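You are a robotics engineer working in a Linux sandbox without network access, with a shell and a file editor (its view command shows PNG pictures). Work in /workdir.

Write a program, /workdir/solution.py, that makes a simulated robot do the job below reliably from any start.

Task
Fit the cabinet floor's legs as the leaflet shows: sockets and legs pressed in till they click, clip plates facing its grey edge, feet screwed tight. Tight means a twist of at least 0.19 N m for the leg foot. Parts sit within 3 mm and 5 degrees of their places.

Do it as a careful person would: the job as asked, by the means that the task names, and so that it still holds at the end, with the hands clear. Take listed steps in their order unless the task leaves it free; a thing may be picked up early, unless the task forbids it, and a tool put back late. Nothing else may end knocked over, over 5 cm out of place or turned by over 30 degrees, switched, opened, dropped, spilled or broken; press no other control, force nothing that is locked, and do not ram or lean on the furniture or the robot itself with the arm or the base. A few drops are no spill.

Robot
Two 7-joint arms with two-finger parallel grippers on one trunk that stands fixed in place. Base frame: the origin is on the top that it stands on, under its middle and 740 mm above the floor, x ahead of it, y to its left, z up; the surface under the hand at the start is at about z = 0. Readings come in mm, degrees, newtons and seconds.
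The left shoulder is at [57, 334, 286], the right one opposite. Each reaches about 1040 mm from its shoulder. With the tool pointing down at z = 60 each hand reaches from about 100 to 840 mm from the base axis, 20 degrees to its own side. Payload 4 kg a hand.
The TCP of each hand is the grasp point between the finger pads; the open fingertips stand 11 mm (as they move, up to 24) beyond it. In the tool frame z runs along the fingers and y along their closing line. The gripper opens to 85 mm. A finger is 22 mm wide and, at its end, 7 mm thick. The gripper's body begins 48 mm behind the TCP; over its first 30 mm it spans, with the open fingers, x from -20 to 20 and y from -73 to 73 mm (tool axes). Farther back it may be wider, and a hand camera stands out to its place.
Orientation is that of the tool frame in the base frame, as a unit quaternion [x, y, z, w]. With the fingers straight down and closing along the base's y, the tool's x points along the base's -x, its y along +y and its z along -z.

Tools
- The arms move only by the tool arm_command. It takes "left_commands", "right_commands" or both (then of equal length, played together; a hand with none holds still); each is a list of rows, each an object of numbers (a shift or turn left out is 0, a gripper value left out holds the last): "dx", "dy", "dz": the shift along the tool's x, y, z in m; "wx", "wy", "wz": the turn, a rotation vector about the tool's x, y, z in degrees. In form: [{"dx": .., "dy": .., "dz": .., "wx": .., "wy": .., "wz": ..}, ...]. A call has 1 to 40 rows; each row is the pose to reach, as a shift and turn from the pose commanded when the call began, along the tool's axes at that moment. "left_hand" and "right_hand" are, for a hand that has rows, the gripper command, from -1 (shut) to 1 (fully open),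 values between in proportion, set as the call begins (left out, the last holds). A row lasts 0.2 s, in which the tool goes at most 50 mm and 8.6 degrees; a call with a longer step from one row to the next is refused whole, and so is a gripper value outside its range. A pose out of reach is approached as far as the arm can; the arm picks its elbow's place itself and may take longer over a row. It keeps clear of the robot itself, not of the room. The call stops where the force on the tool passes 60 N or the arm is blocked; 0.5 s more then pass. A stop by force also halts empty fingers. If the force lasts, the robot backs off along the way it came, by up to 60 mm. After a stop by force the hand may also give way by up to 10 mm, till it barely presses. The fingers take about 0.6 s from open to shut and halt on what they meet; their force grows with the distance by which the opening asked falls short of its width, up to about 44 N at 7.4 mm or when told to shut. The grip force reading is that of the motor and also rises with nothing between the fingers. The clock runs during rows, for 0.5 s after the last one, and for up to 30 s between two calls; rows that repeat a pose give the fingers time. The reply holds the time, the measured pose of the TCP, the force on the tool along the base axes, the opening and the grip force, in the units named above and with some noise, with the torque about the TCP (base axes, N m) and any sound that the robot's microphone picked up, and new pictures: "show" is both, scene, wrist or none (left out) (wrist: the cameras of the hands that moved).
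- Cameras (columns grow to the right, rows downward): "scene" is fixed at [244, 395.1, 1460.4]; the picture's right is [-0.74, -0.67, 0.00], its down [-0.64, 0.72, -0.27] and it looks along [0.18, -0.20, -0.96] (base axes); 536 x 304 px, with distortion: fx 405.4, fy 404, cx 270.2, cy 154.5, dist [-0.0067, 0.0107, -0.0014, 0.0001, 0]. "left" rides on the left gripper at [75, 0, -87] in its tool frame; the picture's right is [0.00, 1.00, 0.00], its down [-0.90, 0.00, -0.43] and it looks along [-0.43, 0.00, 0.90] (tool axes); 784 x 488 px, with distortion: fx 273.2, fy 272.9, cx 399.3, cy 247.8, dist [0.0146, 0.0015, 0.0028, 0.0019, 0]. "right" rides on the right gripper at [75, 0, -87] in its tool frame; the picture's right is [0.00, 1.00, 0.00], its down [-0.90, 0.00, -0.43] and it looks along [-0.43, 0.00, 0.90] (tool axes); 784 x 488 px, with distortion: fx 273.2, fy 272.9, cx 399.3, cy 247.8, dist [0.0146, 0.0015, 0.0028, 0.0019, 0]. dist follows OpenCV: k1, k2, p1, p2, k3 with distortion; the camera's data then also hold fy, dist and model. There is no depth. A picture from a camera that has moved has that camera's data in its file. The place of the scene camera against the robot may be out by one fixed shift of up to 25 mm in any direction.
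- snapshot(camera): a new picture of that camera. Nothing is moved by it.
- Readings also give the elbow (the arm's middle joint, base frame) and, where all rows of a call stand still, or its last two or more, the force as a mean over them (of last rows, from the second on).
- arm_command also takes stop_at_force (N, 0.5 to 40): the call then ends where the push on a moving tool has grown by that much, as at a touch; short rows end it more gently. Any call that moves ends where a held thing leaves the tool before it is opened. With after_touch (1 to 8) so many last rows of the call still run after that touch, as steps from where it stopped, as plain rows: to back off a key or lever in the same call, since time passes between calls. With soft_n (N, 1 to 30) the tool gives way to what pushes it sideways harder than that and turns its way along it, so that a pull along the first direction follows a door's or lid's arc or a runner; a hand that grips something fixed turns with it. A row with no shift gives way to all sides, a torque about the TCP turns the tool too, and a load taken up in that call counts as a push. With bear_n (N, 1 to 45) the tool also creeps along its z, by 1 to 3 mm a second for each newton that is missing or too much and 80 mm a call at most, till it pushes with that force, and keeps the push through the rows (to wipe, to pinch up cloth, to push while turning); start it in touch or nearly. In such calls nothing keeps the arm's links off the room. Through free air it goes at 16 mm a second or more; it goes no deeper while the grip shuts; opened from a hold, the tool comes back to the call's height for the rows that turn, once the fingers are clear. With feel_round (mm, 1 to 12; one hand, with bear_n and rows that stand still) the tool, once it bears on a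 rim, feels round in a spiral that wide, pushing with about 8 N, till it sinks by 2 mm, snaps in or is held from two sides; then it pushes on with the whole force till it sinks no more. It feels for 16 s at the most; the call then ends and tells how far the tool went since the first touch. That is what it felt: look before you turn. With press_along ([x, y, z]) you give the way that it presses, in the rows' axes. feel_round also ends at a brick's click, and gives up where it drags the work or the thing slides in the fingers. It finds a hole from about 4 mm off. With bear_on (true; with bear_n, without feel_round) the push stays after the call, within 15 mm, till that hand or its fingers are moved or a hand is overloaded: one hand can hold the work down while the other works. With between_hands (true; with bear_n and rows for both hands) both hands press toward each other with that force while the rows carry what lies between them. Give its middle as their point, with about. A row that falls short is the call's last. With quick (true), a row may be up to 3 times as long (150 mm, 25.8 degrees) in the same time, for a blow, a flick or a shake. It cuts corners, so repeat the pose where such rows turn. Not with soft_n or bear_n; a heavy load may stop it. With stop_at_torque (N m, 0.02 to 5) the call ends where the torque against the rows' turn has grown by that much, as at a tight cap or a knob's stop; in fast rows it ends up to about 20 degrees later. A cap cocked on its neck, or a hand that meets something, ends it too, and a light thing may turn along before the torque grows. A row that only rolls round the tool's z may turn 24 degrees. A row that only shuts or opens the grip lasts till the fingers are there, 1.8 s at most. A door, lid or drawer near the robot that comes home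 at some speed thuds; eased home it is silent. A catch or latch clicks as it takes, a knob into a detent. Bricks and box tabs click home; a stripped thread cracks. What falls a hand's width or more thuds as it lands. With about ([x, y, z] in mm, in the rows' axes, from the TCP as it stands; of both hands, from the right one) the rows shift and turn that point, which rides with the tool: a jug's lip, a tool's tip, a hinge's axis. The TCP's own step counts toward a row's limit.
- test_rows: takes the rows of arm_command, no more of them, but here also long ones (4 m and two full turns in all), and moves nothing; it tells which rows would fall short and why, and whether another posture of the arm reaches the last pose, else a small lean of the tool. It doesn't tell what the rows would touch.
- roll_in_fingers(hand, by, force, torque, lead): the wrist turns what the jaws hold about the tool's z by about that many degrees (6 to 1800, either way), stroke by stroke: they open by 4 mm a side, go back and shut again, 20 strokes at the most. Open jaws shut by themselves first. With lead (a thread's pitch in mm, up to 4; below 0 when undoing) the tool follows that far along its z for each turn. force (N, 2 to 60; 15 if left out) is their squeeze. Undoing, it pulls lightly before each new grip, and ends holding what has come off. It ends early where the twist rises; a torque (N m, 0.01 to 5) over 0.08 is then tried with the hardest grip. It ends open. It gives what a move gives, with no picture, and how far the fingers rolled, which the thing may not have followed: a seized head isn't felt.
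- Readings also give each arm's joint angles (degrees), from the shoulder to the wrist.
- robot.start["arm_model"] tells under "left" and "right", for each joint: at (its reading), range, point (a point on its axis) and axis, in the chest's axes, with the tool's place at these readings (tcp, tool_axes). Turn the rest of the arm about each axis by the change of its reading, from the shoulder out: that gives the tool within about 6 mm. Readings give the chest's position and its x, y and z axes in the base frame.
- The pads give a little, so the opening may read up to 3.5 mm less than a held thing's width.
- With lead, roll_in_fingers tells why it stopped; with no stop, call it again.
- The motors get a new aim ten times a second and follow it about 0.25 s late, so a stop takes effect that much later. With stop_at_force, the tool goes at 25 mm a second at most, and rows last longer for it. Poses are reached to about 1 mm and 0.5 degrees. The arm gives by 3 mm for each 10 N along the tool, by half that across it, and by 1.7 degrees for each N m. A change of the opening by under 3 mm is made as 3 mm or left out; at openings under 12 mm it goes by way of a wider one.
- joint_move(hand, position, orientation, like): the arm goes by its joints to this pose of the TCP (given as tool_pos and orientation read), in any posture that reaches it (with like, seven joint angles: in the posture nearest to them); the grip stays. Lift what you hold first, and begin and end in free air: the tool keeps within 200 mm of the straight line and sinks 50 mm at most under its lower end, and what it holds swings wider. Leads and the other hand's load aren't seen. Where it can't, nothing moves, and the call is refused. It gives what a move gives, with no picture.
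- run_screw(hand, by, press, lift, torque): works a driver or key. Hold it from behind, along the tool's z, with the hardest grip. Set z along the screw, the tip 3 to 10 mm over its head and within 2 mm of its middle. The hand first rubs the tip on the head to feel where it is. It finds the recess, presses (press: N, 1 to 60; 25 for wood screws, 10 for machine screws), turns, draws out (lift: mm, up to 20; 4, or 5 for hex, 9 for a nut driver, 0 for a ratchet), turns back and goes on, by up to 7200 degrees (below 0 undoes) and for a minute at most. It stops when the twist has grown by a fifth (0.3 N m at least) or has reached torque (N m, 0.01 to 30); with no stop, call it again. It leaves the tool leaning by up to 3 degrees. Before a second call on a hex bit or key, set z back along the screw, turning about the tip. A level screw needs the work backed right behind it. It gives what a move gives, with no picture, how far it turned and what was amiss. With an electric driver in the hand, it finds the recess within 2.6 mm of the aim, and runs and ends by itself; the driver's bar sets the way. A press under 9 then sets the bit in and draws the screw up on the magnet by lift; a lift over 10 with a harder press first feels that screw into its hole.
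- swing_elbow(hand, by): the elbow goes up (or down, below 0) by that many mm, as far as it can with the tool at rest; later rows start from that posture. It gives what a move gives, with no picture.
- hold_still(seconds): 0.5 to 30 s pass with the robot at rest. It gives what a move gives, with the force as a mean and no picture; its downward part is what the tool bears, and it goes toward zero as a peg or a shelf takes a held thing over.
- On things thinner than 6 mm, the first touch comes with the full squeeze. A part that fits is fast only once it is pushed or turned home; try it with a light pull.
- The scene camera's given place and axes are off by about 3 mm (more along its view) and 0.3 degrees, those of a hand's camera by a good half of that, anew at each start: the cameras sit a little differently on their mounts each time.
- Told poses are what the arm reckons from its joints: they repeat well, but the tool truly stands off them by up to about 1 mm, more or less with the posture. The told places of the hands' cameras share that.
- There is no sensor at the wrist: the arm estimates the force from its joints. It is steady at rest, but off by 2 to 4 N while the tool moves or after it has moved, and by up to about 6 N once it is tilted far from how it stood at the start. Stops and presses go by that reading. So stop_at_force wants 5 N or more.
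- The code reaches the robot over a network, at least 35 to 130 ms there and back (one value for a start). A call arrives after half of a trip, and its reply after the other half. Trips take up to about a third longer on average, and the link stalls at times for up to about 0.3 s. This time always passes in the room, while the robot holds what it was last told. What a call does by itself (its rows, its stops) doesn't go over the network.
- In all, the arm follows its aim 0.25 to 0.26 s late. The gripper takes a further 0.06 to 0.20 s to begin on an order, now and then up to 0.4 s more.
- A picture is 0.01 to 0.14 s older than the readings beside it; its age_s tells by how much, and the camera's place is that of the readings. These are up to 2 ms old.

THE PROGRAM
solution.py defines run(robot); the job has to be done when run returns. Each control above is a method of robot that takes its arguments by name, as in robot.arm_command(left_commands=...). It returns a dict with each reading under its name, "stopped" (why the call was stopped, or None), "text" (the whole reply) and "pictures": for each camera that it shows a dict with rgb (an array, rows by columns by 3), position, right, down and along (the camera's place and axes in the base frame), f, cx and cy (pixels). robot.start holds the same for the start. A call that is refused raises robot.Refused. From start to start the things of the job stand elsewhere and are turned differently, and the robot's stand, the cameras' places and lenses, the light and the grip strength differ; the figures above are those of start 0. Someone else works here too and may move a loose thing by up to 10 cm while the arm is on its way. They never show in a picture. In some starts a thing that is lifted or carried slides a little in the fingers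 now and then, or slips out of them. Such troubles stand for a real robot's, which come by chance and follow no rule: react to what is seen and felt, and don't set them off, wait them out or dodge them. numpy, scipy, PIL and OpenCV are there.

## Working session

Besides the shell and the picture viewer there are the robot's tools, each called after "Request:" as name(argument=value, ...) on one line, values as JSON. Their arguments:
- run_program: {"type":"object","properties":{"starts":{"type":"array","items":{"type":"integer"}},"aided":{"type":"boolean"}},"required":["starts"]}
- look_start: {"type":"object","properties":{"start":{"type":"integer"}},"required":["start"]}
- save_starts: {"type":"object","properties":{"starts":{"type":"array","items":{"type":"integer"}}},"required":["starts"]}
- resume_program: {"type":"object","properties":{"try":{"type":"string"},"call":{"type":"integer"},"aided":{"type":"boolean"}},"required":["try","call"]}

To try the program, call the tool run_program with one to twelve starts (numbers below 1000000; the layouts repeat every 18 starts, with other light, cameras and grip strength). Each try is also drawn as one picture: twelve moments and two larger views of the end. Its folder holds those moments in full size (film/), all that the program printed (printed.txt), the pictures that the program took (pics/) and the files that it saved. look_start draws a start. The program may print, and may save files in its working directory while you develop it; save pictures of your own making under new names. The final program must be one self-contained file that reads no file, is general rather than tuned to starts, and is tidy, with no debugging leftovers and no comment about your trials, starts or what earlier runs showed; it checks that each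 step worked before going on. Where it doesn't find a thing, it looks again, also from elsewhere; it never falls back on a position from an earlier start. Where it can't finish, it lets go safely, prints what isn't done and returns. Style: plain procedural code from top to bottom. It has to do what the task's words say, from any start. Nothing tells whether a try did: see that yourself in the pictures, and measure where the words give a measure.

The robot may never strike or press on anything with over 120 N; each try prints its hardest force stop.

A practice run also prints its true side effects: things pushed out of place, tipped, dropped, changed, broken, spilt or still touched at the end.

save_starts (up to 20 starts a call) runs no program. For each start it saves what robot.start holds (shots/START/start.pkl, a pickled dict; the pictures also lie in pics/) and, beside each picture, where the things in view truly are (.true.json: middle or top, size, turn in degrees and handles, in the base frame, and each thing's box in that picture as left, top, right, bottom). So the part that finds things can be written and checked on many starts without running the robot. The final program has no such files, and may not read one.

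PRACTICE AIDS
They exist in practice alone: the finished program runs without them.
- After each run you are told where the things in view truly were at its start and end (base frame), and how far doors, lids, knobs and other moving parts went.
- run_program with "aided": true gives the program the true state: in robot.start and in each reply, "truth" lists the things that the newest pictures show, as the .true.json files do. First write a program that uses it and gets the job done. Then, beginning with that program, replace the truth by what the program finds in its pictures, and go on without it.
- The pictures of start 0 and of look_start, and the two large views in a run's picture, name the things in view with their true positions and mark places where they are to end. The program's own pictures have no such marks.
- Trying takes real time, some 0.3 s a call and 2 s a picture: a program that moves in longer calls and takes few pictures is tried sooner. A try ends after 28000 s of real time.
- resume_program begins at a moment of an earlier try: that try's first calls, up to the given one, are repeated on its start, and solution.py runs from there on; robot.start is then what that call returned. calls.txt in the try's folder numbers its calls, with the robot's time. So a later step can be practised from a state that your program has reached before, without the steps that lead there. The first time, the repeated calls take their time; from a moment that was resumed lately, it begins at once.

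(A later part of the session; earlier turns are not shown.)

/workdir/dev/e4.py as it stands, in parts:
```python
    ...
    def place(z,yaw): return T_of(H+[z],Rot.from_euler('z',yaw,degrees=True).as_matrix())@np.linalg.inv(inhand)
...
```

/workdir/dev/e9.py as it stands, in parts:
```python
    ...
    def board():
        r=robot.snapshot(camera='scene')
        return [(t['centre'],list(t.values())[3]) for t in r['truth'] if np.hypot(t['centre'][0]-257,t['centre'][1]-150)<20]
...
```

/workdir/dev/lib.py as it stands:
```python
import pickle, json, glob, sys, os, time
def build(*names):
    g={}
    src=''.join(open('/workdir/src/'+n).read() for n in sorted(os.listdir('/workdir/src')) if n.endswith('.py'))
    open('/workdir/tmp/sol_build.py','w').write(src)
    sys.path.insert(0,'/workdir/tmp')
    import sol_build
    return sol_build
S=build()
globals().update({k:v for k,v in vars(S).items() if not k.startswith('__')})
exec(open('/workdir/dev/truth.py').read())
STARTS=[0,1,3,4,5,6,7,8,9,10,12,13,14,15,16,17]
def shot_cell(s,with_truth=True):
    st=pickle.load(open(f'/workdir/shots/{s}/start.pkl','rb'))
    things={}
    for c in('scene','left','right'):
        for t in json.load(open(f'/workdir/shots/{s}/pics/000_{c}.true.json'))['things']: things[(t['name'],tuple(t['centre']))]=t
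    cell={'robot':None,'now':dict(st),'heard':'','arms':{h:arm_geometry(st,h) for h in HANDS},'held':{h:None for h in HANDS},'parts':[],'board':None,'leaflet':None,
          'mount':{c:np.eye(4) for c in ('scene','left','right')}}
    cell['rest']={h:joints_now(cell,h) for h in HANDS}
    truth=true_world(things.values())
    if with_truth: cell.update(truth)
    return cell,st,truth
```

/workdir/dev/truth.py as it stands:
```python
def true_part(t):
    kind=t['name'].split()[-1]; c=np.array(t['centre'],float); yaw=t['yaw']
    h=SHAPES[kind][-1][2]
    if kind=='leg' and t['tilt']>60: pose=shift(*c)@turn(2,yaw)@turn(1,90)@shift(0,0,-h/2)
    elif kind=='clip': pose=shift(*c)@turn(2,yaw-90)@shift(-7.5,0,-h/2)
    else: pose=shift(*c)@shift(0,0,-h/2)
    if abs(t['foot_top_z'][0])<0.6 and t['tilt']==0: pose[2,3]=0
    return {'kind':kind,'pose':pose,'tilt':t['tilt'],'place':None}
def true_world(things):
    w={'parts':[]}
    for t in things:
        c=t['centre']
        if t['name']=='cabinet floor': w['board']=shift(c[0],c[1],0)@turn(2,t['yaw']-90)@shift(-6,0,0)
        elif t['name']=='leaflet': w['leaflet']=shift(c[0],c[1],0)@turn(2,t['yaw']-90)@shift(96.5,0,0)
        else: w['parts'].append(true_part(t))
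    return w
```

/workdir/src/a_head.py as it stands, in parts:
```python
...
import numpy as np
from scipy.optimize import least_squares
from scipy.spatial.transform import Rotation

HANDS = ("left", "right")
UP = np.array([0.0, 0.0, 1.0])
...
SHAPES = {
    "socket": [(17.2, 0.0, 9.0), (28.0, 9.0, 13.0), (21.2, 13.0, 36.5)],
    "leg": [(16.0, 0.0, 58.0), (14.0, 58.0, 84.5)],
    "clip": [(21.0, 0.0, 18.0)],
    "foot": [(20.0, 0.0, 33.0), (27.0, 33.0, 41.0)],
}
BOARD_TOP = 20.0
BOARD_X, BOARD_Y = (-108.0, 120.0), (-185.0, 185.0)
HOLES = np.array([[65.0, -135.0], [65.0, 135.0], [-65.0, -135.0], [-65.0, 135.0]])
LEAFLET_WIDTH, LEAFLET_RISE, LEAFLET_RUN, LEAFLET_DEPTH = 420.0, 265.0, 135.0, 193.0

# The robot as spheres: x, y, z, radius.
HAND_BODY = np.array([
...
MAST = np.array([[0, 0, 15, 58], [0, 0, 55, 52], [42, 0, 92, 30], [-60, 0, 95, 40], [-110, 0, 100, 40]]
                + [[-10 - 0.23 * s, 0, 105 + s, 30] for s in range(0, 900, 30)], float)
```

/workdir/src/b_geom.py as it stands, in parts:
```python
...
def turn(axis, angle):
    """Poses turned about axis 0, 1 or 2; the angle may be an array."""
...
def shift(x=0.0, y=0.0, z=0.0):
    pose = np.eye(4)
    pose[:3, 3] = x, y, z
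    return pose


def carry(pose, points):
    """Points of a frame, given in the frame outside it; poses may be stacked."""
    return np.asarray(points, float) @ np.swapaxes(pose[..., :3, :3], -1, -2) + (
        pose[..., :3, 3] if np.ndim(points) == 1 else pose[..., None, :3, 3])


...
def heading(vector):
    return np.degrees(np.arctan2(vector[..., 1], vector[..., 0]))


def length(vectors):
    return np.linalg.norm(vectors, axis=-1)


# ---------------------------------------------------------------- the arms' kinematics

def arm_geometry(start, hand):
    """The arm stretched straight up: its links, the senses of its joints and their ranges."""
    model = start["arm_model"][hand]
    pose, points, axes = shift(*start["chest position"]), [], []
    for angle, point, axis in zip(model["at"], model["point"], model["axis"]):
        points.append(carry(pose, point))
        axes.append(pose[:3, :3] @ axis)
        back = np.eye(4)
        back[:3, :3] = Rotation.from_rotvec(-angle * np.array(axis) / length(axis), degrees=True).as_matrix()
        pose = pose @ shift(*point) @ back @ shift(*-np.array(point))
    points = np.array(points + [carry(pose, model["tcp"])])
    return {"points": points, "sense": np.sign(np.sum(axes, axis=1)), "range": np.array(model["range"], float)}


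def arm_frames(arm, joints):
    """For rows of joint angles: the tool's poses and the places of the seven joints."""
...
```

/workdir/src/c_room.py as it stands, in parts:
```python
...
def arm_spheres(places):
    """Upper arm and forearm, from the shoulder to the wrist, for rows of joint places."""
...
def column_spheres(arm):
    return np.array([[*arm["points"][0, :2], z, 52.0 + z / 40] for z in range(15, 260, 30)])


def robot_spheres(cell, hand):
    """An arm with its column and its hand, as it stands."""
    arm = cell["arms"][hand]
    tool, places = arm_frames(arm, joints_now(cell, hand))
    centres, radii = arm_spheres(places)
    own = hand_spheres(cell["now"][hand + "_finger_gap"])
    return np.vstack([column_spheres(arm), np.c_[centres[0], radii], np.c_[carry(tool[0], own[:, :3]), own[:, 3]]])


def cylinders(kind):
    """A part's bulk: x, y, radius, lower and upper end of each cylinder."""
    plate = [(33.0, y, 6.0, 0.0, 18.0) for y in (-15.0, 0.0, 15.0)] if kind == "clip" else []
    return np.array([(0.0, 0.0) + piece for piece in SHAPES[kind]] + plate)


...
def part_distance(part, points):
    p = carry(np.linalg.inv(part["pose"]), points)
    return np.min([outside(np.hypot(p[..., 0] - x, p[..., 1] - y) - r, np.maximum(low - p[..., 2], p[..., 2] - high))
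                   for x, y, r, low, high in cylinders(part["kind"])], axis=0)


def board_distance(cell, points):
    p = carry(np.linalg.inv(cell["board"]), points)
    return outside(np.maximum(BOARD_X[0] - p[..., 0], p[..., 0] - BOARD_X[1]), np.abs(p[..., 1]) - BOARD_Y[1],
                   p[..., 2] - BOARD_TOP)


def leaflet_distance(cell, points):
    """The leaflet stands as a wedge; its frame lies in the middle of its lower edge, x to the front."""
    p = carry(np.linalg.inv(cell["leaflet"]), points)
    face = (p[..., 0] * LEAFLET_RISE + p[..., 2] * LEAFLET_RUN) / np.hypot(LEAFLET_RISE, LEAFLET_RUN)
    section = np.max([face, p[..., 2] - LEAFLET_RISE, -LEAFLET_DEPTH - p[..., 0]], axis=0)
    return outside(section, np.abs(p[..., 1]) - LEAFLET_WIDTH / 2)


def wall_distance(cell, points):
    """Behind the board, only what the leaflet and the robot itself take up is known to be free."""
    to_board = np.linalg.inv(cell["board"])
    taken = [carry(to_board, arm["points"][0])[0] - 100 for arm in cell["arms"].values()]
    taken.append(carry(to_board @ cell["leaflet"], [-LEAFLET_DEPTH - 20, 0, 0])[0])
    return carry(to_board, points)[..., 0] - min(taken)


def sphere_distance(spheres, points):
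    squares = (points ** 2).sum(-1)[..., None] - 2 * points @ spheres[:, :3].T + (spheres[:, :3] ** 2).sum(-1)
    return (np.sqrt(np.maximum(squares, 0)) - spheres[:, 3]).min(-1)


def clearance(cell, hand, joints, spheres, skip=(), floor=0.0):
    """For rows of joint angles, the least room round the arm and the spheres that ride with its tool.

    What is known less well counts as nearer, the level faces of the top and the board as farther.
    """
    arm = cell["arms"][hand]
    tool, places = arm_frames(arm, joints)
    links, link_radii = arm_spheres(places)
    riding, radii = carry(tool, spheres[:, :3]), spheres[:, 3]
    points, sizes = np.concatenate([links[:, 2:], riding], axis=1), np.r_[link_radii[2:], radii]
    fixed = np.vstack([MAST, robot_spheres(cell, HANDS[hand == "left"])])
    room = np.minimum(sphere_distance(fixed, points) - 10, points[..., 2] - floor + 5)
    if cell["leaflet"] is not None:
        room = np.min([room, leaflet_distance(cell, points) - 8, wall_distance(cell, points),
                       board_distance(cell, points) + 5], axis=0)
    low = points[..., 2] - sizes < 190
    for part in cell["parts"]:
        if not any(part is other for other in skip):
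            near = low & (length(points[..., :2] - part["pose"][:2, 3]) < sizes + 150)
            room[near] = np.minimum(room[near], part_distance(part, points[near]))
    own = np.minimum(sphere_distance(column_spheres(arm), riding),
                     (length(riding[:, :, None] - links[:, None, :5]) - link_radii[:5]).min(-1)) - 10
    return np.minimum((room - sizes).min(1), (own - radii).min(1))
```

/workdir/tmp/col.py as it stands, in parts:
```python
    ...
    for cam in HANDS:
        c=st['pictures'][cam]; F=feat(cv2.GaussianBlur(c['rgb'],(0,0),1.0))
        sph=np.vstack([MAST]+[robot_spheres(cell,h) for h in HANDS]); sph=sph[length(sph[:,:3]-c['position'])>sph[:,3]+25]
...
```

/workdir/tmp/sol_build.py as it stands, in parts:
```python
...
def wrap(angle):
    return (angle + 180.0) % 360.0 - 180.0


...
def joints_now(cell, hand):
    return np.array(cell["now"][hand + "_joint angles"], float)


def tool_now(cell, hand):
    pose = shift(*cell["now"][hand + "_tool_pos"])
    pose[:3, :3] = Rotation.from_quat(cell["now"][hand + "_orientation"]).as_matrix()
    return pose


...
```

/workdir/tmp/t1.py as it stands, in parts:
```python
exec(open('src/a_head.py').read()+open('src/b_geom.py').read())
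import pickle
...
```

```bash
cd /workdir && python3 - <<'E'
import re
p='src/a_head.py'; s=open(p).read()
s=s.replace('''BOARD_TOP = 20.0
BOARD_X, BOARD_Y = (-108.0, 120.0), (-185.0, 185.0)
''','''BORE = 16.6
PLATE_FACE, PLATE_THICKNESS, PLATE_WIDTH, NECK_WIDTH = 36.0, 3.5, 40.0, 12.0
BOARD_TOP, GREY_EDGE, HOLE_RADIUS = 20.0, 6.0, 17.7
BOARD_X, BOARD_Y = (-108.0, 120.0), (-185.0, 185.0)
''')
s=s.replace('''# The robot as spheres''','''# How a part may lie, as the tilt of its axis; the first is the usual one.
TILTS = {"socket": (0, 106, 180), "leg": (90, 0, 180), "clip": (0,), "foot": (0, 78, 180)}

# Colours are logarithms, taken against the table's: lightness, blue over yellow, red over green.
BOARD_TINT = np.array([0.3, -0.18, 0.1])
LIGHTNESS = {"socket": (-9.0, -1.3, -0.4), "leg": (-0.7, 0.05, 0.7), "clip": (-0.25, 0.3, 9.0),
             "foot": (-1.9, -0.65, 0.1)}

# The robot as spheres''')
s=s.replace("from scipy.optimize import least_squares\n","")
open(p,'w').write(s)

p='src/b_geom.py'; s=open(p).read()
s=s.replace('''def carry(pose''','''def nudge(values):
    """The pose of a shift and a rotation vector."""
    pose = shift(*values[:3])
    pose[:3, :3] = Rotation.from_rotvec(values[3:], degrees=True).as_matrix()
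    return pose


def carry(pose''')
s=s.replace('''        back = np.eye(4)
        back[:3, :3] = Rotation.from_rotvec(-angle * np.array(axis) / length(axis), degrees=True).as_matrix()
        pose = pose @ shift(*point) @ back @ shift(*-np.array(point))
''','''        pose = pose @ nudge(np.r_[point, -angle * np.array(axis) / length(axis)]) @ shift(*-np.array(point))
''')
s=s.replace('''    return np.linalg.norm(vectors, axis=-1)
''','''    return np.linalg.norm(vectors, axis=-1)


def grid(xs, ys, z):
    return np.stack(np.meshgrid(xs, ys, [z], indexing="ij"), axis=-1)[:, :, 0].astype(float)


def middle(part):
    return carry(part["pose"], [0, 0, SHAPES[part["kind"]][-1][2] / 2])


def resting(kind, tilt):
    """A part's pose as it rests on a level face, with its middle over the origin."""
    pose = turn(1, tilt) @ shift(0, 0, -SHAPES[kind][-1][2] / 2)
    lowest = min(carry(pose, [r, 0, z])[2] for r, low, high in SHAPES[kind] for z in (low, high))
    return shift(0, 0, -lowest) @ pose
''')
open(p,'w').write(s)

p='src/c_room.py'; s=open(p).read()
s=s.replace('''def robot_spheres(cell, hand):
    """An arm with its column and its hand, as it stands."""
    arm = cell["arms"][hand]
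    tool, places = arm_frames(arm, joints_now(cell, hand))
''','''def robot_spheres(cell, hand, joints):
    """An arm with its column and its hand, at these joint angles."""
    arm = cell["arms"][hand]
    tool, places = arm_frames(arm, joints)
''')
s=s.replace('''    plate = [(33.0, y, 6.0, 0.0, 18.0) for y in (-15.0, 0.0, 15.0)] if kind == "clip" else []
    return np.array([(0.0, 0.0) + piece for piece in SHAPES[kind]] + plate)
''','''    pieces = [(0.0, 0.0) + piece for piece in SHAPES[kind]]
    if kind == "clip":
        ends = SHAPES[kind][0][1:]
        pieces += [(x, 0.0, NECK_WIDTH / 2) + ends for x in (23.0, 29.5)]
        pieces += [(PLATE_FACE - PLATE_THICKNESS / 2, y, 2.1) + ends for y in np.linspace(-18, 18, 11)]
    return np.array(pieces)
''')
i=s.index('def clearance')
s=s[:i]+'''def clearance(cell, hand, joints, spheres, skip=(), floor=0.0):
    """For rows of joint angles, the least room round the arm and the spheres that ride with its tool.

    The other arm is taken to be at its rest. What is known less well counts as nearer, the table and
    the board as farther. Till the leaflet is found, all up to its height counts as taken.
    """
    arm, other = cell["arms"][hand], HANDS[hand == "left"]
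    tool, places = arm_frames(arm, joints)
    links, link_radii = arm_spheres(places)
    riding, radii = carry(tool, spheres[:, :3]), spheres[:, 3]
    points, sizes = np.concatenate([links[:, 2:], riding], axis=1), np.r_[link_radii[2:], radii]
    fixed = np.vstack([MAST, robot_spheres(cell, other, cell["rest"][other])])
    room = np.minimum(sphere_distance(fixed, points) - 10 - sizes, 4 * (points[..., 2] - floor - sizes))
    if cell["leaflet"] is None:
        room = np.minimum(room, points[..., 2] - LEAFLET_RISE - sizes)
    else:
        room = np.min([room, leaflet_distance(cell, points) - 8 - sizes, wall_distance(cell, points) - sizes,
                       4 * (board_distance(cell, points) - sizes)], axis=0)
    low, sizes = points[..., 2] - sizes < 190, np.broadcast_to(sizes, room.shape)
    for part in cell["parts"]:
        near = low & (length(points[..., :2] - part["pose"][:2, 3]) < sizes + 130)
        if near.any() and not any(part is skipped for skipped in skip):
            room[near] = np.minimum(room[near], part_distance(part, points[near]) - sizes[near])
    own = np.minimum(sphere_distance(column_spheres(arm), riding),
                     (length(riding[:, :, None] - links[:, None, :5]) - link_radii[:5]).min(-1)) - 10
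    return np.minimum(room.min(1), (own - radii).min(1))
'''
open(p,'w').write(s)
E
cat > src/e_see.py <<'E'


# ---------------------------------------------------------------- pictures

def camera_of(cell, name, shot):
    """A camera's true pose and its lens, and the spheres of the robot that may hide things from it."""
    pose = np.eye(4)
    pose[:3] = np.column_stack([shot[key] for key in ("right", "down", "along", "position")])
    lens = np.array([[shot["f"], 0, shot["cx"]], [0, shot.get("fy", shot["f"]), shot["cy"]], [0, 0, 1]])
    spheres = np.vstack([MAST] + [robot_spheres(cell, hand, joints_now(cell, hand)) for hand in HANDS])
    return {"pose": pose @ cell["mount"][name], "lens": lens, "size": shot["rgb"].shape[1::-1], "spheres": spheres}


def develop(cell, name, shot):
    """A picture without distortion, its colours taken against the table's."""
    picture = camera_of(cell, name, shot)
    maps = cv2.initUndistortRectifyMap(picture["lens"], np.array(shot.get("dist", [0.0] * 5)), None,
                                       picture["lens"], picture["size"], cv2.CV_32FC1)
    rgb = cv2.remap(np.float32(shot["rgb"]), *maps, cv2.INTER_CUBIC, borderMode=cv2.BORDER_REPLICATE)
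    logs = np.log(np.maximum(cv2.GaussianBlur(rgb, (0, 0), 0.7), 0) + 8)
    picture["colour"] = logs @ np.float32([[1 / 3, -0.5, 1], [1 / 3, -0.5, -1], [1 / 3, 1, 0]])
    if cell["board"] is None:
        points = grid(np.arange(50, 650, 15), np.arange(-450, 550, 15), 0).reshape(-1, 3)
        tints = np.zeros((len(points), 1))
    else:
        points = carry(cell["board"], grid(np.arange(-270, 270, 15), np.arange(-570, 570, 15), 0).reshape(-1, 3))
        tints = (board_distance(cell, points) < 0)[:, None] * BOARD_TINT
    seen = in_view(cell, picture, points, 5.0)
    if seen.any():
        picture["colour"] -= np.median((colour_at(picture, project(picture, points)) - tints)[seen], axis=0)
    return picture


def take_picture(cell, name):
    return develop(cell, name, cell["robot"].snapshot(camera=name)["pictures"][name])


def project(camera, points, pose=None):
    p = carry(np.linalg.inv(camera["pose"] if pose is None else pose), points)
    return p[..., :2] / np.maximum(p[..., 2:], 1e-3) * np.diag(camera["lens"])[:2] + camera["lens"][:2, 2]


def colour_at(picture, pixels):
    where = np.float32(np.clip(pixels, -1, 9999)).reshape(len(pixels), -1, 2)
    colours = cv2.remap(picture["colour"], where, None, cv2.INTER_LINEAR, borderMode=cv2.BORDER_REPLICATE)
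    return colours.reshape(pixels.shape[:-1] + (3,))


def hides(part, eye, points, grow=0.0):
    """Which of these points a part hides from the eye."""
    to_part = np.linalg.inv(part["pose"])
    p = carry(to_part, points)
    d = carry(to_part, eye) - p
    flat, rise = d[..., :2], d[..., 2] + 1e-9
    hidden = np.zeros(p.shape[:-1], bool)
    for number, (x, y, r, low, high) in enumerate(cylinders(part["kind"])):
        a, b, start = (low - grow - p[..., 2]) / rise, (high + grow - p[..., 2]) / rise, p[..., :2] - (x, y)
        first, last = np.maximum(np.minimum(a, b), 0), np.minimum(np.maximum(a, b), 1)
        nearest = np.clip(-(start * flat).sum(-1) / ((flat ** 2).sum(-1) + 1e-9), first, last)
        hit = (first < last) & (length(start + nearest[..., None] * flat) < r + grow)
        if part["kind"] == "clip" and number == 0:
            hit &= np.maximum(*[length(start + share[..., None] * flat) for share in (first, last)]) > BORE - grow
        hidden |= hit
    return hidden


def in_view(cell, camera, points, margin, parts=()):
    """Which points are in the camera's frame and not hidden by the robot, the leaflet or these parts."""
    pixels, eye = project(camera, points), camera["pose"][:3, 3]
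    seen = ((pixels > 4) & (pixels < np.array(camera["size"]) - 5)).all(-1)
    points, spheres = points[seen], camera["spheres"]
    spheres = spheres[length(spheres[:, :3] - eye) > spheres[:, 3] + 10]
    reach, centres = length(points - eye)[:, None], spheres[:, :3] - eye
    along = (points - eye) / reach @ centres.T
    nearest = np.clip(along, 0, reach)
    free = ((centres ** 2).sum(1) - 2 * nearest * along + nearest ** 2 > (spheres[:, 3] + margin) ** 2).all(1)
    if cell["leaflet"] is not None:
        shares = np.linspace(0, min(1.0, LEAFLET_RISE / eye[2]), 20)[:, None, None]
        free &= leaflet_distance(cell, points + shares * (eye - points)).min(0) > 8
    for part in parts:
        free &= ~hides(part, eye, points, margin)
    seen[seen] = free
    return seen


# ---------------------------------------------------------------- fitting edges

def rim(radius, z, x=0.0, y=0.0):
    """An edge is given as pairs of close points along it."""
    a = np.linspace(0, 2 * np.pi, int(2.2 * radius), endpoint=False)[:, None] + [0, 0.004]
    return np.stack([x + radius * np.cos(a), y + radius * np.sin(a), np.full_like(a, z)], axis=-1)


def line(a, b, step=3.0):
    a, b = np.array(a, float), np.array(b, float)
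    count = int(np.ceil(length(b - a) / step))
    return a + ((np.arange(count)[:, None] + [0.5, 0.55]) / count)[..., None] * (b - a)


def part_edges(part, eye):
    """The rims and the outline that a part shows to the eye."""
    kind, own_eye = part["kind"], carry(np.linalg.inv(part["pose"]), eye)
    top = SHAPES[kind][-1][2]
    edges = [rim(BORE, top)] if kind in ("socket", "clip") else []
    for r, low, high in SHAPES[kind]:
        edges += [rim(r, low), rim(r, high)]
        half = np.degrees(np.arccos(r / max(length(own_eye[:2]), r)))
        for side in (half, -half) if half > 0 else ():
            edges.append(carry(turn(2, heading(own_eye) + side), line((r, 0, low), (r, 0, high))))
    if kind == "clip":
        back, wing, neck = PLATE_FACE - PLATE_THICKNESS, PLATE_WIDTH / 2, NECK_WIDTH / 2
        half = [(21.0, neck), (back, neck), (back, wing), (PLATE_FACE, wing)]
        corners = half + [(x, -y) for x, y in half[::-1]]
        edges += [line(a + (z,), b + (z,), 2.0) for a, b in zip(corners, corners[1:]) for z in (0, top)]
    edges = carry(part["pose"], np.concatenate(edges))
    return edges[~hides(part, eye, edges[:, 0], -0.6)]


def all_parts(cell):
    """The parts that lie about or are fitted, and those in the hands."""
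    held = [dict(part, pose=tool_now(cell, hand) @ part["in_hand"]) for hand, part in cell["held"].items() if part]
    return cell["parts"] + held


def shown(cell, picture, edges, hiding):
    return edges[in_view(cell, picture, edges[:, 0], 1.0, hiding)]


def board_edges(cell, picture):
    """What the picture shows of the board's top, its holes and the parts in them."""
    corners = [(x, y, BOARD_TOP) for x, y in ((BOARD_X[0], BOARD_Y[0]), (BOARD_X[0], BOARD_Y[1]),
                                              (BOARD_X[1] - GREY_EDGE, BOARD_Y[1]), (BOARD_X[1] - GREY_EDGE, BOARD_Y[0]))]
    own = [line(a, b, 7.0) for a, b in zip(corners, corners[1:] + corners[:1])]
    own += [rim(HOLE_RADIUS, BOARD_TOP, x, y) for x, y in HOLES]
    parts = all_parts(cell)
    edges = [shown(cell, picture, carry(cell["board"], np.concatenate(own)), parts)]
    for part in parts:
        if part["hole"] is not None:
            own = part_edges(part, picture["pose"][:3, 3])
            own = own[own[:, 0, 2] > BOARD_TOP + 1]
            edges.append(shown(cell, picture, own, [other for other in parts if other is not part]))
    return np.concatenate(edges)


def fit_edges(views, frame, spread, camera_spread=(0,) * 6):
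    """Move a model till its edges lie on those of the pictures; views are pairs of a picture and edges.

    The spreads tell how far it may be off along and about the frame's axes, and the camera along and about
    its own. Gives the model's motion, the camera's, and the share of the edges that was found.
    """
    spread = np.r_[spread, camera_spread].astype(float)
    scale = np.eye(12)[spread > 0] * spread
    views = [(picture, edges) for picture, edges in views if len(edges)]
    if sum(len(edges) for _, edges in views) < 15:
        return np.eye(4), np.eye(4), 0.0
    steps, values, random = np.arange(-26, 26.1, 0.5), np.zeros(len(scale)), np.random.default_rng(0)

    def motions(values):
        return frame @ nudge((values @ scale)[:6]) @ np.linalg.inv(frame), nudge((values @ scale)[6:])

    def pixels(values):
        model, mount = motions(values)
        return np.concatenate([project(picture, carry(model, edges), picture["pose"] @ mount) for picture, edges in views])

    for reach in (1.0, 0.3, 0.0):
        pairs = pixels(values)
        along = pairs[:, 1] - pairs[:, 0]
        normals = along[:, ::-1] * [1, -1] / np.maximum(length(along), 1e-9)[:, None]
        slopes = np.column_stack([((pixels(values + 0.01 * unit) - pairs)[:, 0] * normals).sum(1) / 0.01
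                                  for unit in np.eye(len(values))])
        across = np.split(pairs[:, :1] + steps[:, None] * normals[:, None], np.cumsum([len(e) for _, e in views])[:-1])
        colours = np.concatenate([colour_at(picture, where) for (picture, _), where in zip(views, across)])
        contrast = length((np.roll(colours, 2, axis=1) - np.roll(colours, -2, axis=1)) * [1, 2.5, 2.5])
        contrast[:, :2] = contrast[:, -2:] = 0
        strength = contrast ** 2 / (contrast ** 2 + 0.15 ** 2)
        tries = random.normal(0, reach, (2000 if reach else 1, len(values)))
        tries[0] = 0
        columns = np.clip(np.rint((slopes @ tries.T - steps[0]) * 2).astype(int), 0, len(steps) - 1)
        merit = np.take_along_axis(strength, columns, axis=1).mean(0) - 0.004 * ((values + tries) ** 2).sum(1)
        change = tries[np.argmax(merit)]
        for _ in range(8):
            near = np.exp(-0.5 * ((steps - (slopes @ change)[:, None]) / 1.2) ** 2)
            pull = near * contrast ** 3 + 1e-12
            found, weight = pull @ steps / pull.sum(1), (near * strength).sum(1) / (near.sum(1) + 1e-9)
            change = np.linalg.solve(slopes.T * weight @ slopes + np.eye(len(values)), slopes.T * weight @ found - values)
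        values = values + change
    window = np.abs(steps - (slopes @ change)[:, None])
    on_edge, beside = (contrast * (window <= 1.0)).max(1), (contrast * (window <= 2.5)).max(1)
    return *motions(values), float(np.mean((on_edge > 0.08) & (on_edge > 0.9 * beside)))


def refit_part(cell, picture, part, frame, spread):
    """A part's pose as the picture shows it, and how well it shows it."""
    edges = part_edges(part, picture["pose"][:3, 3])
    others = [other for other in all_parts(cell) if length(middle(other) - middle(part)) > 30]
    motion, _, share = fit_edges([(picture, shown(cell, picture, edges, others))], frame, spread)
    return motion @ part["pose"], share


def move_board(cell, pose):
    """The fitted parts go with the board."""
    for part in cell["parts"]:
        if part["hole"] is not None:
            part["pose"] = pose @ np.linalg.inv(cell["board"]) @ part["pose"]
    cell["board"] = pose


def refit_board(cell, picture):
    motion, _, share = fit_edges([(picture, board_edges(cell, picture))], cell["board"], (3, 3, 0, 0, 0, 1))
    if share > 0.55:
        move_board(cell, motion @ cell["board"])
    return share > 0.55


# ---------------------------------------------------------------- finding things

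def chart(cell, picture, centre, half, step, z=0.0, parts=()):
    """A level plane as the picture shows it: its points, their colours, and which of them are in view."""
    span = step * np.arange(-(half // step), half // step + 1)
    points = grid(centre[0] + span, centre[1] + span, z)
    coarse = in_view(cell, picture, points[1::3, 1::3], 4.0, parts)
    seen = np.pad(coarse.repeat(3, 0).repeat(3, 1), (0, 2))[:len(span), :len(span)]
    return points, colour_at(picture, project(picture, points)), seen


def soft(excess):
    return np.clip(excess, -1, 1).astype(np.float32)


def match(evidence, inside, beside):
    """Where a shape fits best on a chart of evidence for and against it: its merit, row and column."""
    weights = inside / max(inside.sum(), 1) - beside / max(beside.sum(), 1)
    merits = cv2.matchTemplate(np.float32(evidence), np.float32(weights / 2), cv2.TM_CCORR)
    row, column = np.unravel_index(np.argmax(merits), merits.shape)
    return float(merits[row, column]), row + len(inside) // 2, column + len(inside) // 2


def find_board(cell, picture, near):
    """The board's pose from its wooden top, and how much greyer its front edge shows than its back edge."""
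    points, colours, seen = chart(cell, picture, near, 700, 4.0, BOARD_TOP)
    wooden = soft((colours[..., 2] - colours[..., 1] - 0.14) / 0.05) * seen
    span, half = 4.0 * np.arange(-60, 61), np.array([BOARD_X[1] - GREY_EDGE - BOARD_X[0], 2 * BOARD_Y[1]]) / 2
    tries = []
    for yaw in np.arange(0, 180, 1.5):
        beyond = (np.abs(carry(turn(2, -yaw), grid(span, span, 0))[..., :2]) - half).max(-1)
        tries.append(match(wooden, beyond < 0, (beyond > 0) & (beyond < 20)) + (yaw,))
    merit, row, column, yaw = max(tries)
    if merit < 0.5:
        return None, 0.0
    poses = [shift(*points[row, column, :2]) @ turn(2, yaw + about) @ shift(-half[0] - BOARD_X[0]) for about in (0, 180)]
    greys = []
    for pose in poses:
        strip = carry(pose, grid(BOARD_X[1] + np.arange(-9, 4.0), np.arange(-170, 171, 5), BOARD_TOP))
        clear = in_view(cell, picture, strip, 4.0).all(0)
        blue = colour_at(picture, project(picture, strip))[:, clear, 1]
        greys.append(np.median(blue, axis=1).max() if clear.sum() > 10 else 0.05)
    return poses[int(np.argmax(greys))], abs(greys[0] - greys[1])


def find_leaflet(cell, picture):
    """The leaflet's pose from the white margin along its lower edge, behind the board."""
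    points, colours, seen = chart(cell, picture, cell["board"][:3, 3], 750, 3.0)
    paper = soft((colours[..., 1] + 0.1 * colours[..., 0] - 0.055) / 0.03) * seen
    own, span, tries = carry(np.linalg.inv(cell["board"]), points), 3.0 * np.arange(-85, 86), []
    paper *= (own[..., 0] < BOARD_X[0]) & (own[..., 0] > BOARD_X[0] - 230)
    for yaw in heading(cell["board"][:, 0]) + np.arange(-24, 25, 1.5):
        x, y, _ = np.moveaxis(carry(turn(2, -yaw), grid(span, span, 0)), -1, 0)
        margin, beyond = (x < 0) & (x > -9), np.abs(y) - LEAFLET_WIDTH / 2
        table = (x > 0) & (x < 9) & (beyond < 0) | (np.abs(x) < 9) & (beyond > 0) & (beyond < 30)
        tries.append(match(paper, margin & (beyond < 0), table) + (yaw,))
    merit, row, column, yaw = max(tries)
    pose = shift(*points[row, column]) @ turn(2, yaw)
    corners = [(-LEAFLET_RUN * up, LEAFLET_WIDTH / 2 * side, LEAFLET_RISE * up)
               for up, side in ((0.6, -1), (0, -1), (0, 1), (0.6, 1))]
    edges = carry(pose, np.concatenate([line(a, b, 5.0) for a, b in zip(corners, corners[1:])]))
    motion, _, share = fit_edges([(picture, shown(cell, picture, edges, ()))], pose, (3, 8, 0, 0, 0, 1))
    cell["debug"] = (merit, share)
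    return motion @ pose if merit > 0.6 and share > 0.6 else None


def best_parts(cell, picture, points, colours, evidence, kinds):
    """The parts that may make the blob in the middle of a patch of the chart, each with its merit."""
    eye, seed, inner = picture["pose"][:3, 3], points[len(points) // 2, len(points) // 2], points[10:-10, 10:-10]
    floor = BOARD_TOP * (board_distance(cell, seed + (eye - seed) * 35 / eye[2] - 25 * UP) < 0)
    spot = seed + (eye - seed) * (floor + 18) / eye[2] - 18 * UP
    core = slice(len(points) // 2 - 8, len(points) // 2 + 9)
    lightness, tries = np.median(colours[core, core, 0][evidence[core, core] >= evidence[core, core].mean()]), []
    for kind in kinds:
        darkest, usual, lightest = LIGHTNESS[kind]
        if not darkest < lightness < lightest:
            continue
        own = np.minimum(evidence, soft(np.minimum(colours[..., 0] - darkest, lightest - colours[..., 0]) / 0.15))
        own[evidence == 0] = 0
        for tilt in TILTS[kind][:None if kind in cell["dropped"] else 1]:
            turned, rest = [], resting(kind, tilt)
            for yaw in np.arange(0, 360, 360 if tilt % 180 == 0 and kind != "clip" else 12):
                part = {"kind": kind, "pose": shift(*spot) @ turn(2, yaw) @ rest, "hole": None}
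                inside = hides(part, eye, inner)
                merit, row, column = match(own, inside, cv2.dilate(np.uint8(inside), np.ones((5, 5))) > inside)
                part["pose"] = shift(*(points[row, column] - seed) * (1 - (floor + 18) / eye[2])) @ part["pose"]
                part["merit"] = merit - 0.15 * (lightness - usual) ** 2 - 0.04 * (tilt != TILTS[kind][0])
                turned.append(part)
            best = int(np.argmax([part["merit"] for part in turned]))
            tries += [turned[best]] + [turned[best - len(turned) // 2]] * (len(turned) > 1)
    return tries


def find_parts(cell, picture, near, half, kinds):
    """The loose parts of these kinds that the picture shows round a place."""
    fitted = [part for part in all_parts(cell) if part["hole"] is not None or "in_hand" in part]
    points, colours, seen = chart(cell, picture, near, half + 110, 2.5, 0.0, fitted)
    eye, found = picture["pose"][:3, 3], []
    evidence = soft(np.maximum(colours[..., 1] + 0.1 * np.maximum(colours[..., 0], 0) - 0.075,
                               -0.2 * (colours[..., 0] + 0.85)) / 0.035)
    seen &= cv2.morphologyEx(np.uint8((evidence > 0) | ~seen), cv2.MORPH_OPEN, np.ones((45, 45))) == 0
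    evidence *= seen
    wanted = np.pad(np.ones(np.array(seen.shape) - 84, bool), 42) & (length(points - eye) < 1.75 * eye[2])
    for _ in range(30):
        heat = cv2.GaussianBlur(np.float32(evidence > 0), (0, 0), 6) * wanted
        row, column = np.unravel_index(np.argmax(heat), heat.shape)
        if heat[row, column] < 0.22:
            break
        patch = np.s_[row - 42:row + 43, column - 42:column + 43]
        tries = best_parts(cell, picture, points[patch], colours[patch], evidence[patch], kinds)
        least = max([part["merit"] - 0.2 for part in tries] + [0.4])
        tries = [part for part in tries if part["merit"] > least]
        for part in tries:
            for spread in ((2.5, 2.5, 0, 0, 0, 5), (1, 1, 0, 0, 0, 2)):
                spread = spread[:5] + (spread[5] * (part["kind"] == "clip" or abs(part["pose"][2, 2]) < 0.9),)
                part["pose"], share = refit_part(cell, picture, part, shift(*middle(part)), spread)
            part["debug"] = (part["merit"], share)
            part["merit"] += share
        best = max(tries, key=lambda part: part["merit"], default=None)
        if best is not None and best["merit"] > 1.0:
            best["range"] = length(middle(best) - eye)
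            best["debug"] = [(t["kind"],) + tuple(np.round(t["debug"], 2).tolist()) for t in sorted(tries, key=lambda t: -t["merit"])]
            found.append(best)
            evidence[patch][hides(best, eye, points[patch], 4.0)] = 0
        wanted[row - 8:row + 9, column - 8:column + 9] = False
    return found
E
sed -i "s/'place':None/'hole':None/" dev/truth.py
sed -i "s/'board':None,'leaflet':None,/'board':None,'leaflet':None,'dropped':set(),/" dev/lib.py
cat > tmp/v1.py <<'E'
exec(open('/workdir/dev/lib.py').read())
def perr(a,b):
    d=np.linalg.inv(b)@a; return np.round([d[0,3],d[1,3],heading(d[:,0])],1)
for s in STARTS:
    cell,st,truth=shot_cell(s,False)
    t=time.time(); pic=develop(cell,'scene',st['pictures']['scene']); b,g=find_board(cell,pic,(400,50))
    print(s,'scene',None if b is None else perr(b,truth['board']),'grey %.2f'%g,'%.1fs'%(time.time()-t),end=' ')
    for cam in HANDS:
        cell['board']=truth['board'].copy()
        pic=develop(cell,cam,st['pictures'][cam]); b,g=find_board(cell,pic,truth['board'][:3,3])
        l=find_leaflet(cell,pic)
        print('|',None if b is None else perr(b,truth['board']),'%.2f'%g,'L',None if l is None else perr(l,truth['leaflet']),np.round(cell['debug'],2),end='')
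    print()
E
python3 tmp/v1.py
```

```text
0 scene [  0. -14. 180.] grey 0.07 0.3s | [1. 0. 0.] 0.09 L None [0.54 0.93]| [-7.   0.1 -1.5] 0.03 L [-4.  -0.2  0.3] [0.79 0.9 ]
1 scene [ -2.   0. 180.] grey 0.00 0.2s | [-3.  0. -0.] 0.05 L [-0.4  2.3  0.4] [0.89 0.88]| None 0.00 L [0.2 3.1 0.4] [0.88 0.84]
3 scene [  0.  -4. 180.] grey 0.01 0.2s | [-3.  4. -0.] 0.05 L [-1.2  5.5  0. ] [0.93 0.93]| [-7.  4. -0.] 0.04 L [-3.7 -2.5  0.1] [0.88 0.89]
4 scene [  0.  -2. 180.] grey 0.01 0.2s | None 0.00 L [ 3.6  1.  -0.2] [0.86 0.68]| None 0.00 L [-0.9  1.9 -0.4] [0.75 0.91]
5 scene None grey 0.00 0.2s | None 0.00 L [-3.5 -0.8  0.2] [0.81 0.75]| None 0.00 L None [0.46 0.81]
6 scene [-18.   2.  -0.] grey 0.03 0.2s | None 0.00 L [2.1 1.7 0.3] [0.91 0.76]| [-3. 12. -0.] 0.05 L [-0.6  2.5  0.3] [0.9  0.89]
7 scene [-2. -2. -0.] grey 0.01 0.2s | None 0.00 L [-1.7  1.  -0.2] [0.83 0.77]| None 0.00 L [-0.4  2.2 -0.6] [0.68 0.81]
8 scene [ -6.  -18.1   1.5] grey 0.04 0.2s | [-3. -4. -0.] 0.05 L [-0.2 -1.2  0.7] [0.84 0.84]| None 0.00 L [1.9 3.5 0.8] [0.71 0.96]
9 scene [  2.  -14.2   3. ] grey 0.02 0.2s | [-3. -4. -0.] 0.05 L [-2.7  2.8 -0.4] [0.83 0.88]| [-3.  8. -0.] 0.05 L [-1.  -1.3 -0.2] [0.87 0.97]
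10 scene [ -8.  -10.1 178.5] grey 0.04 0.2s | [-3.  0.  0.] 0.07 L [-6.8  2.1  0.6] [0.77 1.  ]| [-3.   3.9  1.5] 0.05 L [0.1 1.1 0.6] [0.92 0.9 ]
12 scene [-8.  0. -0.] grey 0.01 0.2s | [-3.  0. -0.] 0.05 L [-1.2 -1.   0.1] [0.84 0.89]| None 0.00 L [-1.   1.8 -0.1] [0.66 0.81]
13 scene [ -4.  -6. 180.] grey 0.03 0.2s | [-7.  0. -0.] 0.06 L [-2.4 -1.2 -0.5] [0.89 0.86]| [-7.  8. -0.] 0.06 L [-4.2 -1.5 -0. ] [0.88 0.8 ]
14 scene [ 2. -4. -0.] grey 0.01 0.2s | [-3.  0. -0.] 0.05 L [-0.6  0.6  0.4] [0.8  0.74]| [-3.  8. -0.] 0.05 L [-1.2  1.5  0.5] [0.8  0.98]
15 scene [-18.   -2.1   1.5] grey 0.05 0.2s | None 0.00 L [-3.1  0.5  0.2] [0.89 0.78]| None 0.00 L [-1.3 24.   0.5] [0.77 0.86]
16 scene [ -4.  -8. 180.] grey 0.04 0.2s | [-7.  0. -0.] 0.05 L [-1.   1.7 -0.2] [0.87 0.89]| None 0.00 L [-5.3  0.8 -0.3] [0.67 0.87]
17 scene [  4.   6. 180.] grey 0.02 0.2s | [-7.  0. -0.] 0.05 L [-0.2 -1.9 -0.3] [0.88 0.85]| [-7.  4. -0.] 0.05 L [-2.  -1.8 -0.3] [0.85 0.93]
```

```bash
cd /workdir && cat >> dev/truth.py <<'E'
def part_error(p,world):
    q=min(world['parts'],key=lambda q:length(middle(q)-middle(p)))
    d=middle(p)-middle(q)
    ax=2 if q['kind']=='leg' else 0
    a=wrap(heading(p['pose'][:,ax])-heading(q['pose'][:,ax])) if p['kind']==q['kind'] and p['kind'] in('leg','clip') else 0
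    return q,d,a
E
cat > tmp/v2.py <<'E'
exec(open('/workdir/dev/lib.py').read())
E=[];T=[]
for s in STARTS:
    cell,st,truth=shot_cell(s,True)
    for cam in HANDS:
        cell['parts']=[]
        pic=develop(cell,cam,st['pictures'][cam]); t=time.time()
        f=find_parts(cell,pic,pic['pose'][:3,3],450,list(SHAPES)); T.append(time.time()-t)
        got=[]
        for p in f:
            q,d,a=part_error(p,truth); got.append(id(q))
            if length(d)>4 or abs(a)>4 or p['kind']!=q['kind']: print(s,cam,'BAD',p['kind'],q['kind'],middle(p).round(),d.round(1),round(a),p['debug'])
            else: E.append((p['kind'],*d[:2],a,p['merit'],p['debug']))
        eye=pic['pose'][:3,3]
        for q in truth['parts']:
            m=middle(q)
            if id(q) not in got and length(m-eye)<1.6*eye[2] and in_view(cell,pic,m+grid([-30,0,30],[-30,0,30],0),4).all(): print(s,cam,'MISS',q['kind'],m.round())
print(np.mean(T),np.max(T))
for k in SHAPES:
    e=np.array([x[1:5] for x in E if x[0]==k]); print(k,len(e),e.mean(0).round(2),e.std(0).round(2),'min merit',e[:,3].min().round(2))
    print(sorted([x[5] for x in E if x[0]==k],key=lambda d:sum(d[0][1:])-(sum(d[1][1:]) if len(d)>1 else 0))[:4])
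E
python3 tmp/v2.py
```

```text
0 right BAD socket socket [829.  39.  18.] [-1.1 -4.3  0. ] 0 [('socket', 0.83, 0.58)]
0 right BAD clip clip [811. -61.   9.] [ 2.  -6.6  0. ] 2 [('clip', 0.56, 0.62)]
0 right BAD clip clip [ 457. -152.    9.] [ 2.3 -5.4  0. ] 2 [('clip', 0.77, 0.6)]
1 right MISS leg [451.  16.  16.]
1 right MISS leg [ 343. -328.   16.]
3 left BAD socket socket [515. 538.  18.] [-0.6 -5.8  0. ] 0 [('socket', 0.87, 0.57)]
3 left BAD socket socket [280. 402.  18.] [-0.7 -4.6  0. ] 0 [('socket', 0.85, 0.76)]
3 left BAD socket socket [469. 368.  18.] [-0.3 -5.2  0. ] 0 [('socket', 0.87, 0.73)]
3 left BAD leg leg [484.  54.  16.] [-1.  -4.1  0. ] -1 [('leg', 0.83, 0.81), ('leg', 0.79, 0.61)]
3 left BAD clip clip [389. 390.   9.] [ 0.1 -4.8  0. ] 0 [('clip', 0.56, 0.77)]
4 left BAD leg leg [ 387. -163.   16.] [-3.8 -1.8  0. ] 0 [('leg', 0.7, 0.79), ('leg', 0.69, 0.49)]
4 right MISS leg [ 391. -161.   16.]
4 right MISS leg [ 565. -252.   16.]
5 left BAD foot foot [ 482. -215.   20.] [1.6 3.7 0. ] 0 [('foot', 0.83, 0.56)]
5 left BAD leg leg [460. -68.  16.] [2.1 2.1 0. ] -90 [('leg', 0.68, 0.76), ('leg', 0.65, 0.6)]
5 right MISS leg [458. -70.  16.]
5 right MISS leg [ 389. -410.   16.]
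6 left BAD socket socket [362. 280.  18.] [-4.4 -1.4  0. ] 0 [('socket', 0.49, 0.69)]
6 right MISS foot [ 503. -343.   20.]
6 right MISS socket [472. -18.  18.]
6 right MISS leg [ 450. -255.   16.]
6 right MISS leg [ 371. -385.   16.]
6 right MISS foot [ 348. -256.   20.]
8 left BAD socket socket [501. 575.  18.] [-3.7  4.7  0. ] 0 [('socket', 0.73, 0.54)]
8 left BAD clip clip [460. 467.   9.] [-3.4  3.7  0. ] -1 [('clip', 0.56, 0.88)]
8 right MISS leg [ 414. -179.   16.]
8 right MISS leg [410. -64.  16.]
8 right MISS leg [ 350. -314.   16.]
9 left BAD socket socket [270. 493.  18.] [-3.2  6.5  0. ] 0 [('socket', 0.88, 0.74)]
9 left BAD socket socket [375. 447.  18.] [-0.6  4.7  0. ] 0 [('socket', 0.91, 0.81)]
9 left BAD clip clip [589. 504.   9.] [3.4 6.1 0. ] 1 [('clip', 0.48, 0.64)]
9 right MISS clip [477. 181.   9.]
9 right MISS foot [ 430. -215.   20.]
9 right MISS leg [405. -77.  16.]
10 left BAD clip clip [756. 251.   9.] [ 2.9 -5.3  0. ] -8 [('clip', 0.68, 0.57)]
10 left MISS socket [812.  92.  18.]
12 right MISS leg [ 395. -191.   16.]
12 right MISS leg [ 338. -270.   16.]
14 right BAD leg leg [243. -83.  16.] [-0.  -0.7  0. ] -175 [('leg', 0.55, 0.59), ('leg', 0.55, 0.5)]
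15 right MISS leg [ 517. -245.   16.]
15 right MISS foot [ 362. -158.   20.]
15 right MISS leg [ 475. -374.   16.]
16 left BAD socket socket [322. 583.  18.] [ 2.7 -3.   0. ] 0 [('socket', 0.54, 0.6)]
16 right MISS leg [ 328. -336.   16.]
16 right MISS leg [ 443. -132.   16.]
16 right MISS leg [ 373. -139.   16.]
16 right MISS foot [ 471. -272.   20.]
17 left BAD clip clip [456. 451.   9.] [1.2 4.6 0. ] -5 [('clip', 0.72, 0.51)]
1.5502107292413712 5.2572526931762695
socket 18 [-0.39 -0.29  0.    1.55] [1.31 1.71 0.   0.16] min merit 1.13
[[('socket', 0.88, 0.65), ('foot', 0.77, 0.72)], [('socket', 0.86, 0.6), ('foot', 0.75, 0.62)], [('socket', 0.9, 0.78), ('foot', 0.76, 0.55)], [('socket', 0.69, 0.45)]]
leg 35 [-0.37 -0.05  0.02  1.61] [1.17 1.91 0.5  0.15] min merit 1.08
[[('leg', 0.85, 0.79), ('leg', 0.82, 0.78)], [('leg', 0.84, 0.75), ('leg', 0.82, 0.71)], [('leg', 0.79, 0.76), ('leg', 0.78, 0.71)], [('leg', 0.45, 0.63), ('leg', 0.46, 0.53)]]
clip 16 [ 0.31 -0.08 -0.46  1.35] [1.94 1.53 1.09 0.1 ] min merit 1.18
[[('clip', 0.55, 0.62)], [('clip', 0.5, 0.71)], [('clip', 0.52, 0.73)], [('clip', 0.61, 0.68)]]
foot 43 [-1.1  -0.06  0.    1.64] [1.26 1.44 0.   0.16] min merit 1.25
[[('foot', 0.84, 0.69), ('socket', 0.81, 0.47)], [('foot', 0.85, 0.69), ('socket', 0.78, 0.4)], [('foot', 0.68, 0.72), ('socket', 0.51, 0.48)], [('foot', 0.82, 0.93), ('socket', 0.85, 0.49)]]
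```

```bash
cd /workdir && cat > tmp/v3.py <<'E'
exec(open('/workdir/dev/lib.py').read())
ims=[]
for s,cam in ((6,'right'),(16,'right'),(8,'right'),(5,'left'),(14,'right'),(10,'left')):
    cell,st,truth=shot_cell(s,True); cell['parts']=[]
    pic=develop(cell,cam,st['pictures'][cam])
    points, colours, seen = chart(cell, pic, pic['pose'][:3,3], 560, 2.5, 0.0, [])
    evidence = soft(np.maximum(colours[..., 1] + 0.1 * np.maximum(colours[..., 0], 0) - 0.075, -0.2 * (colours[..., 0] + 0.85)) / 0.035)
    s2=seen&( cv2.morphologyEx(np.uint8((evidence > 0) | ~seen), cv2.MORPH_OPEN, np.ones((45, 45))) == 0)
    im=np.dstack([127+127*evidence]*3); im[~s2,2]*=0.3; im[~seen]=(90,0,0)
    ims.append(im[::-1,::-1])
cv2.imwrite('tmp/a.png',np.vstack([np.hstack(ims[:3]),np.hstack(ims[3:])]))
E
python3 tmp/v3.py
```

```text
[ WARN:0@0.594] global loadsave.cpp:1063 imwrite_ Unsupported depth image for selected encoder is fallbacked to CV_8U.
```

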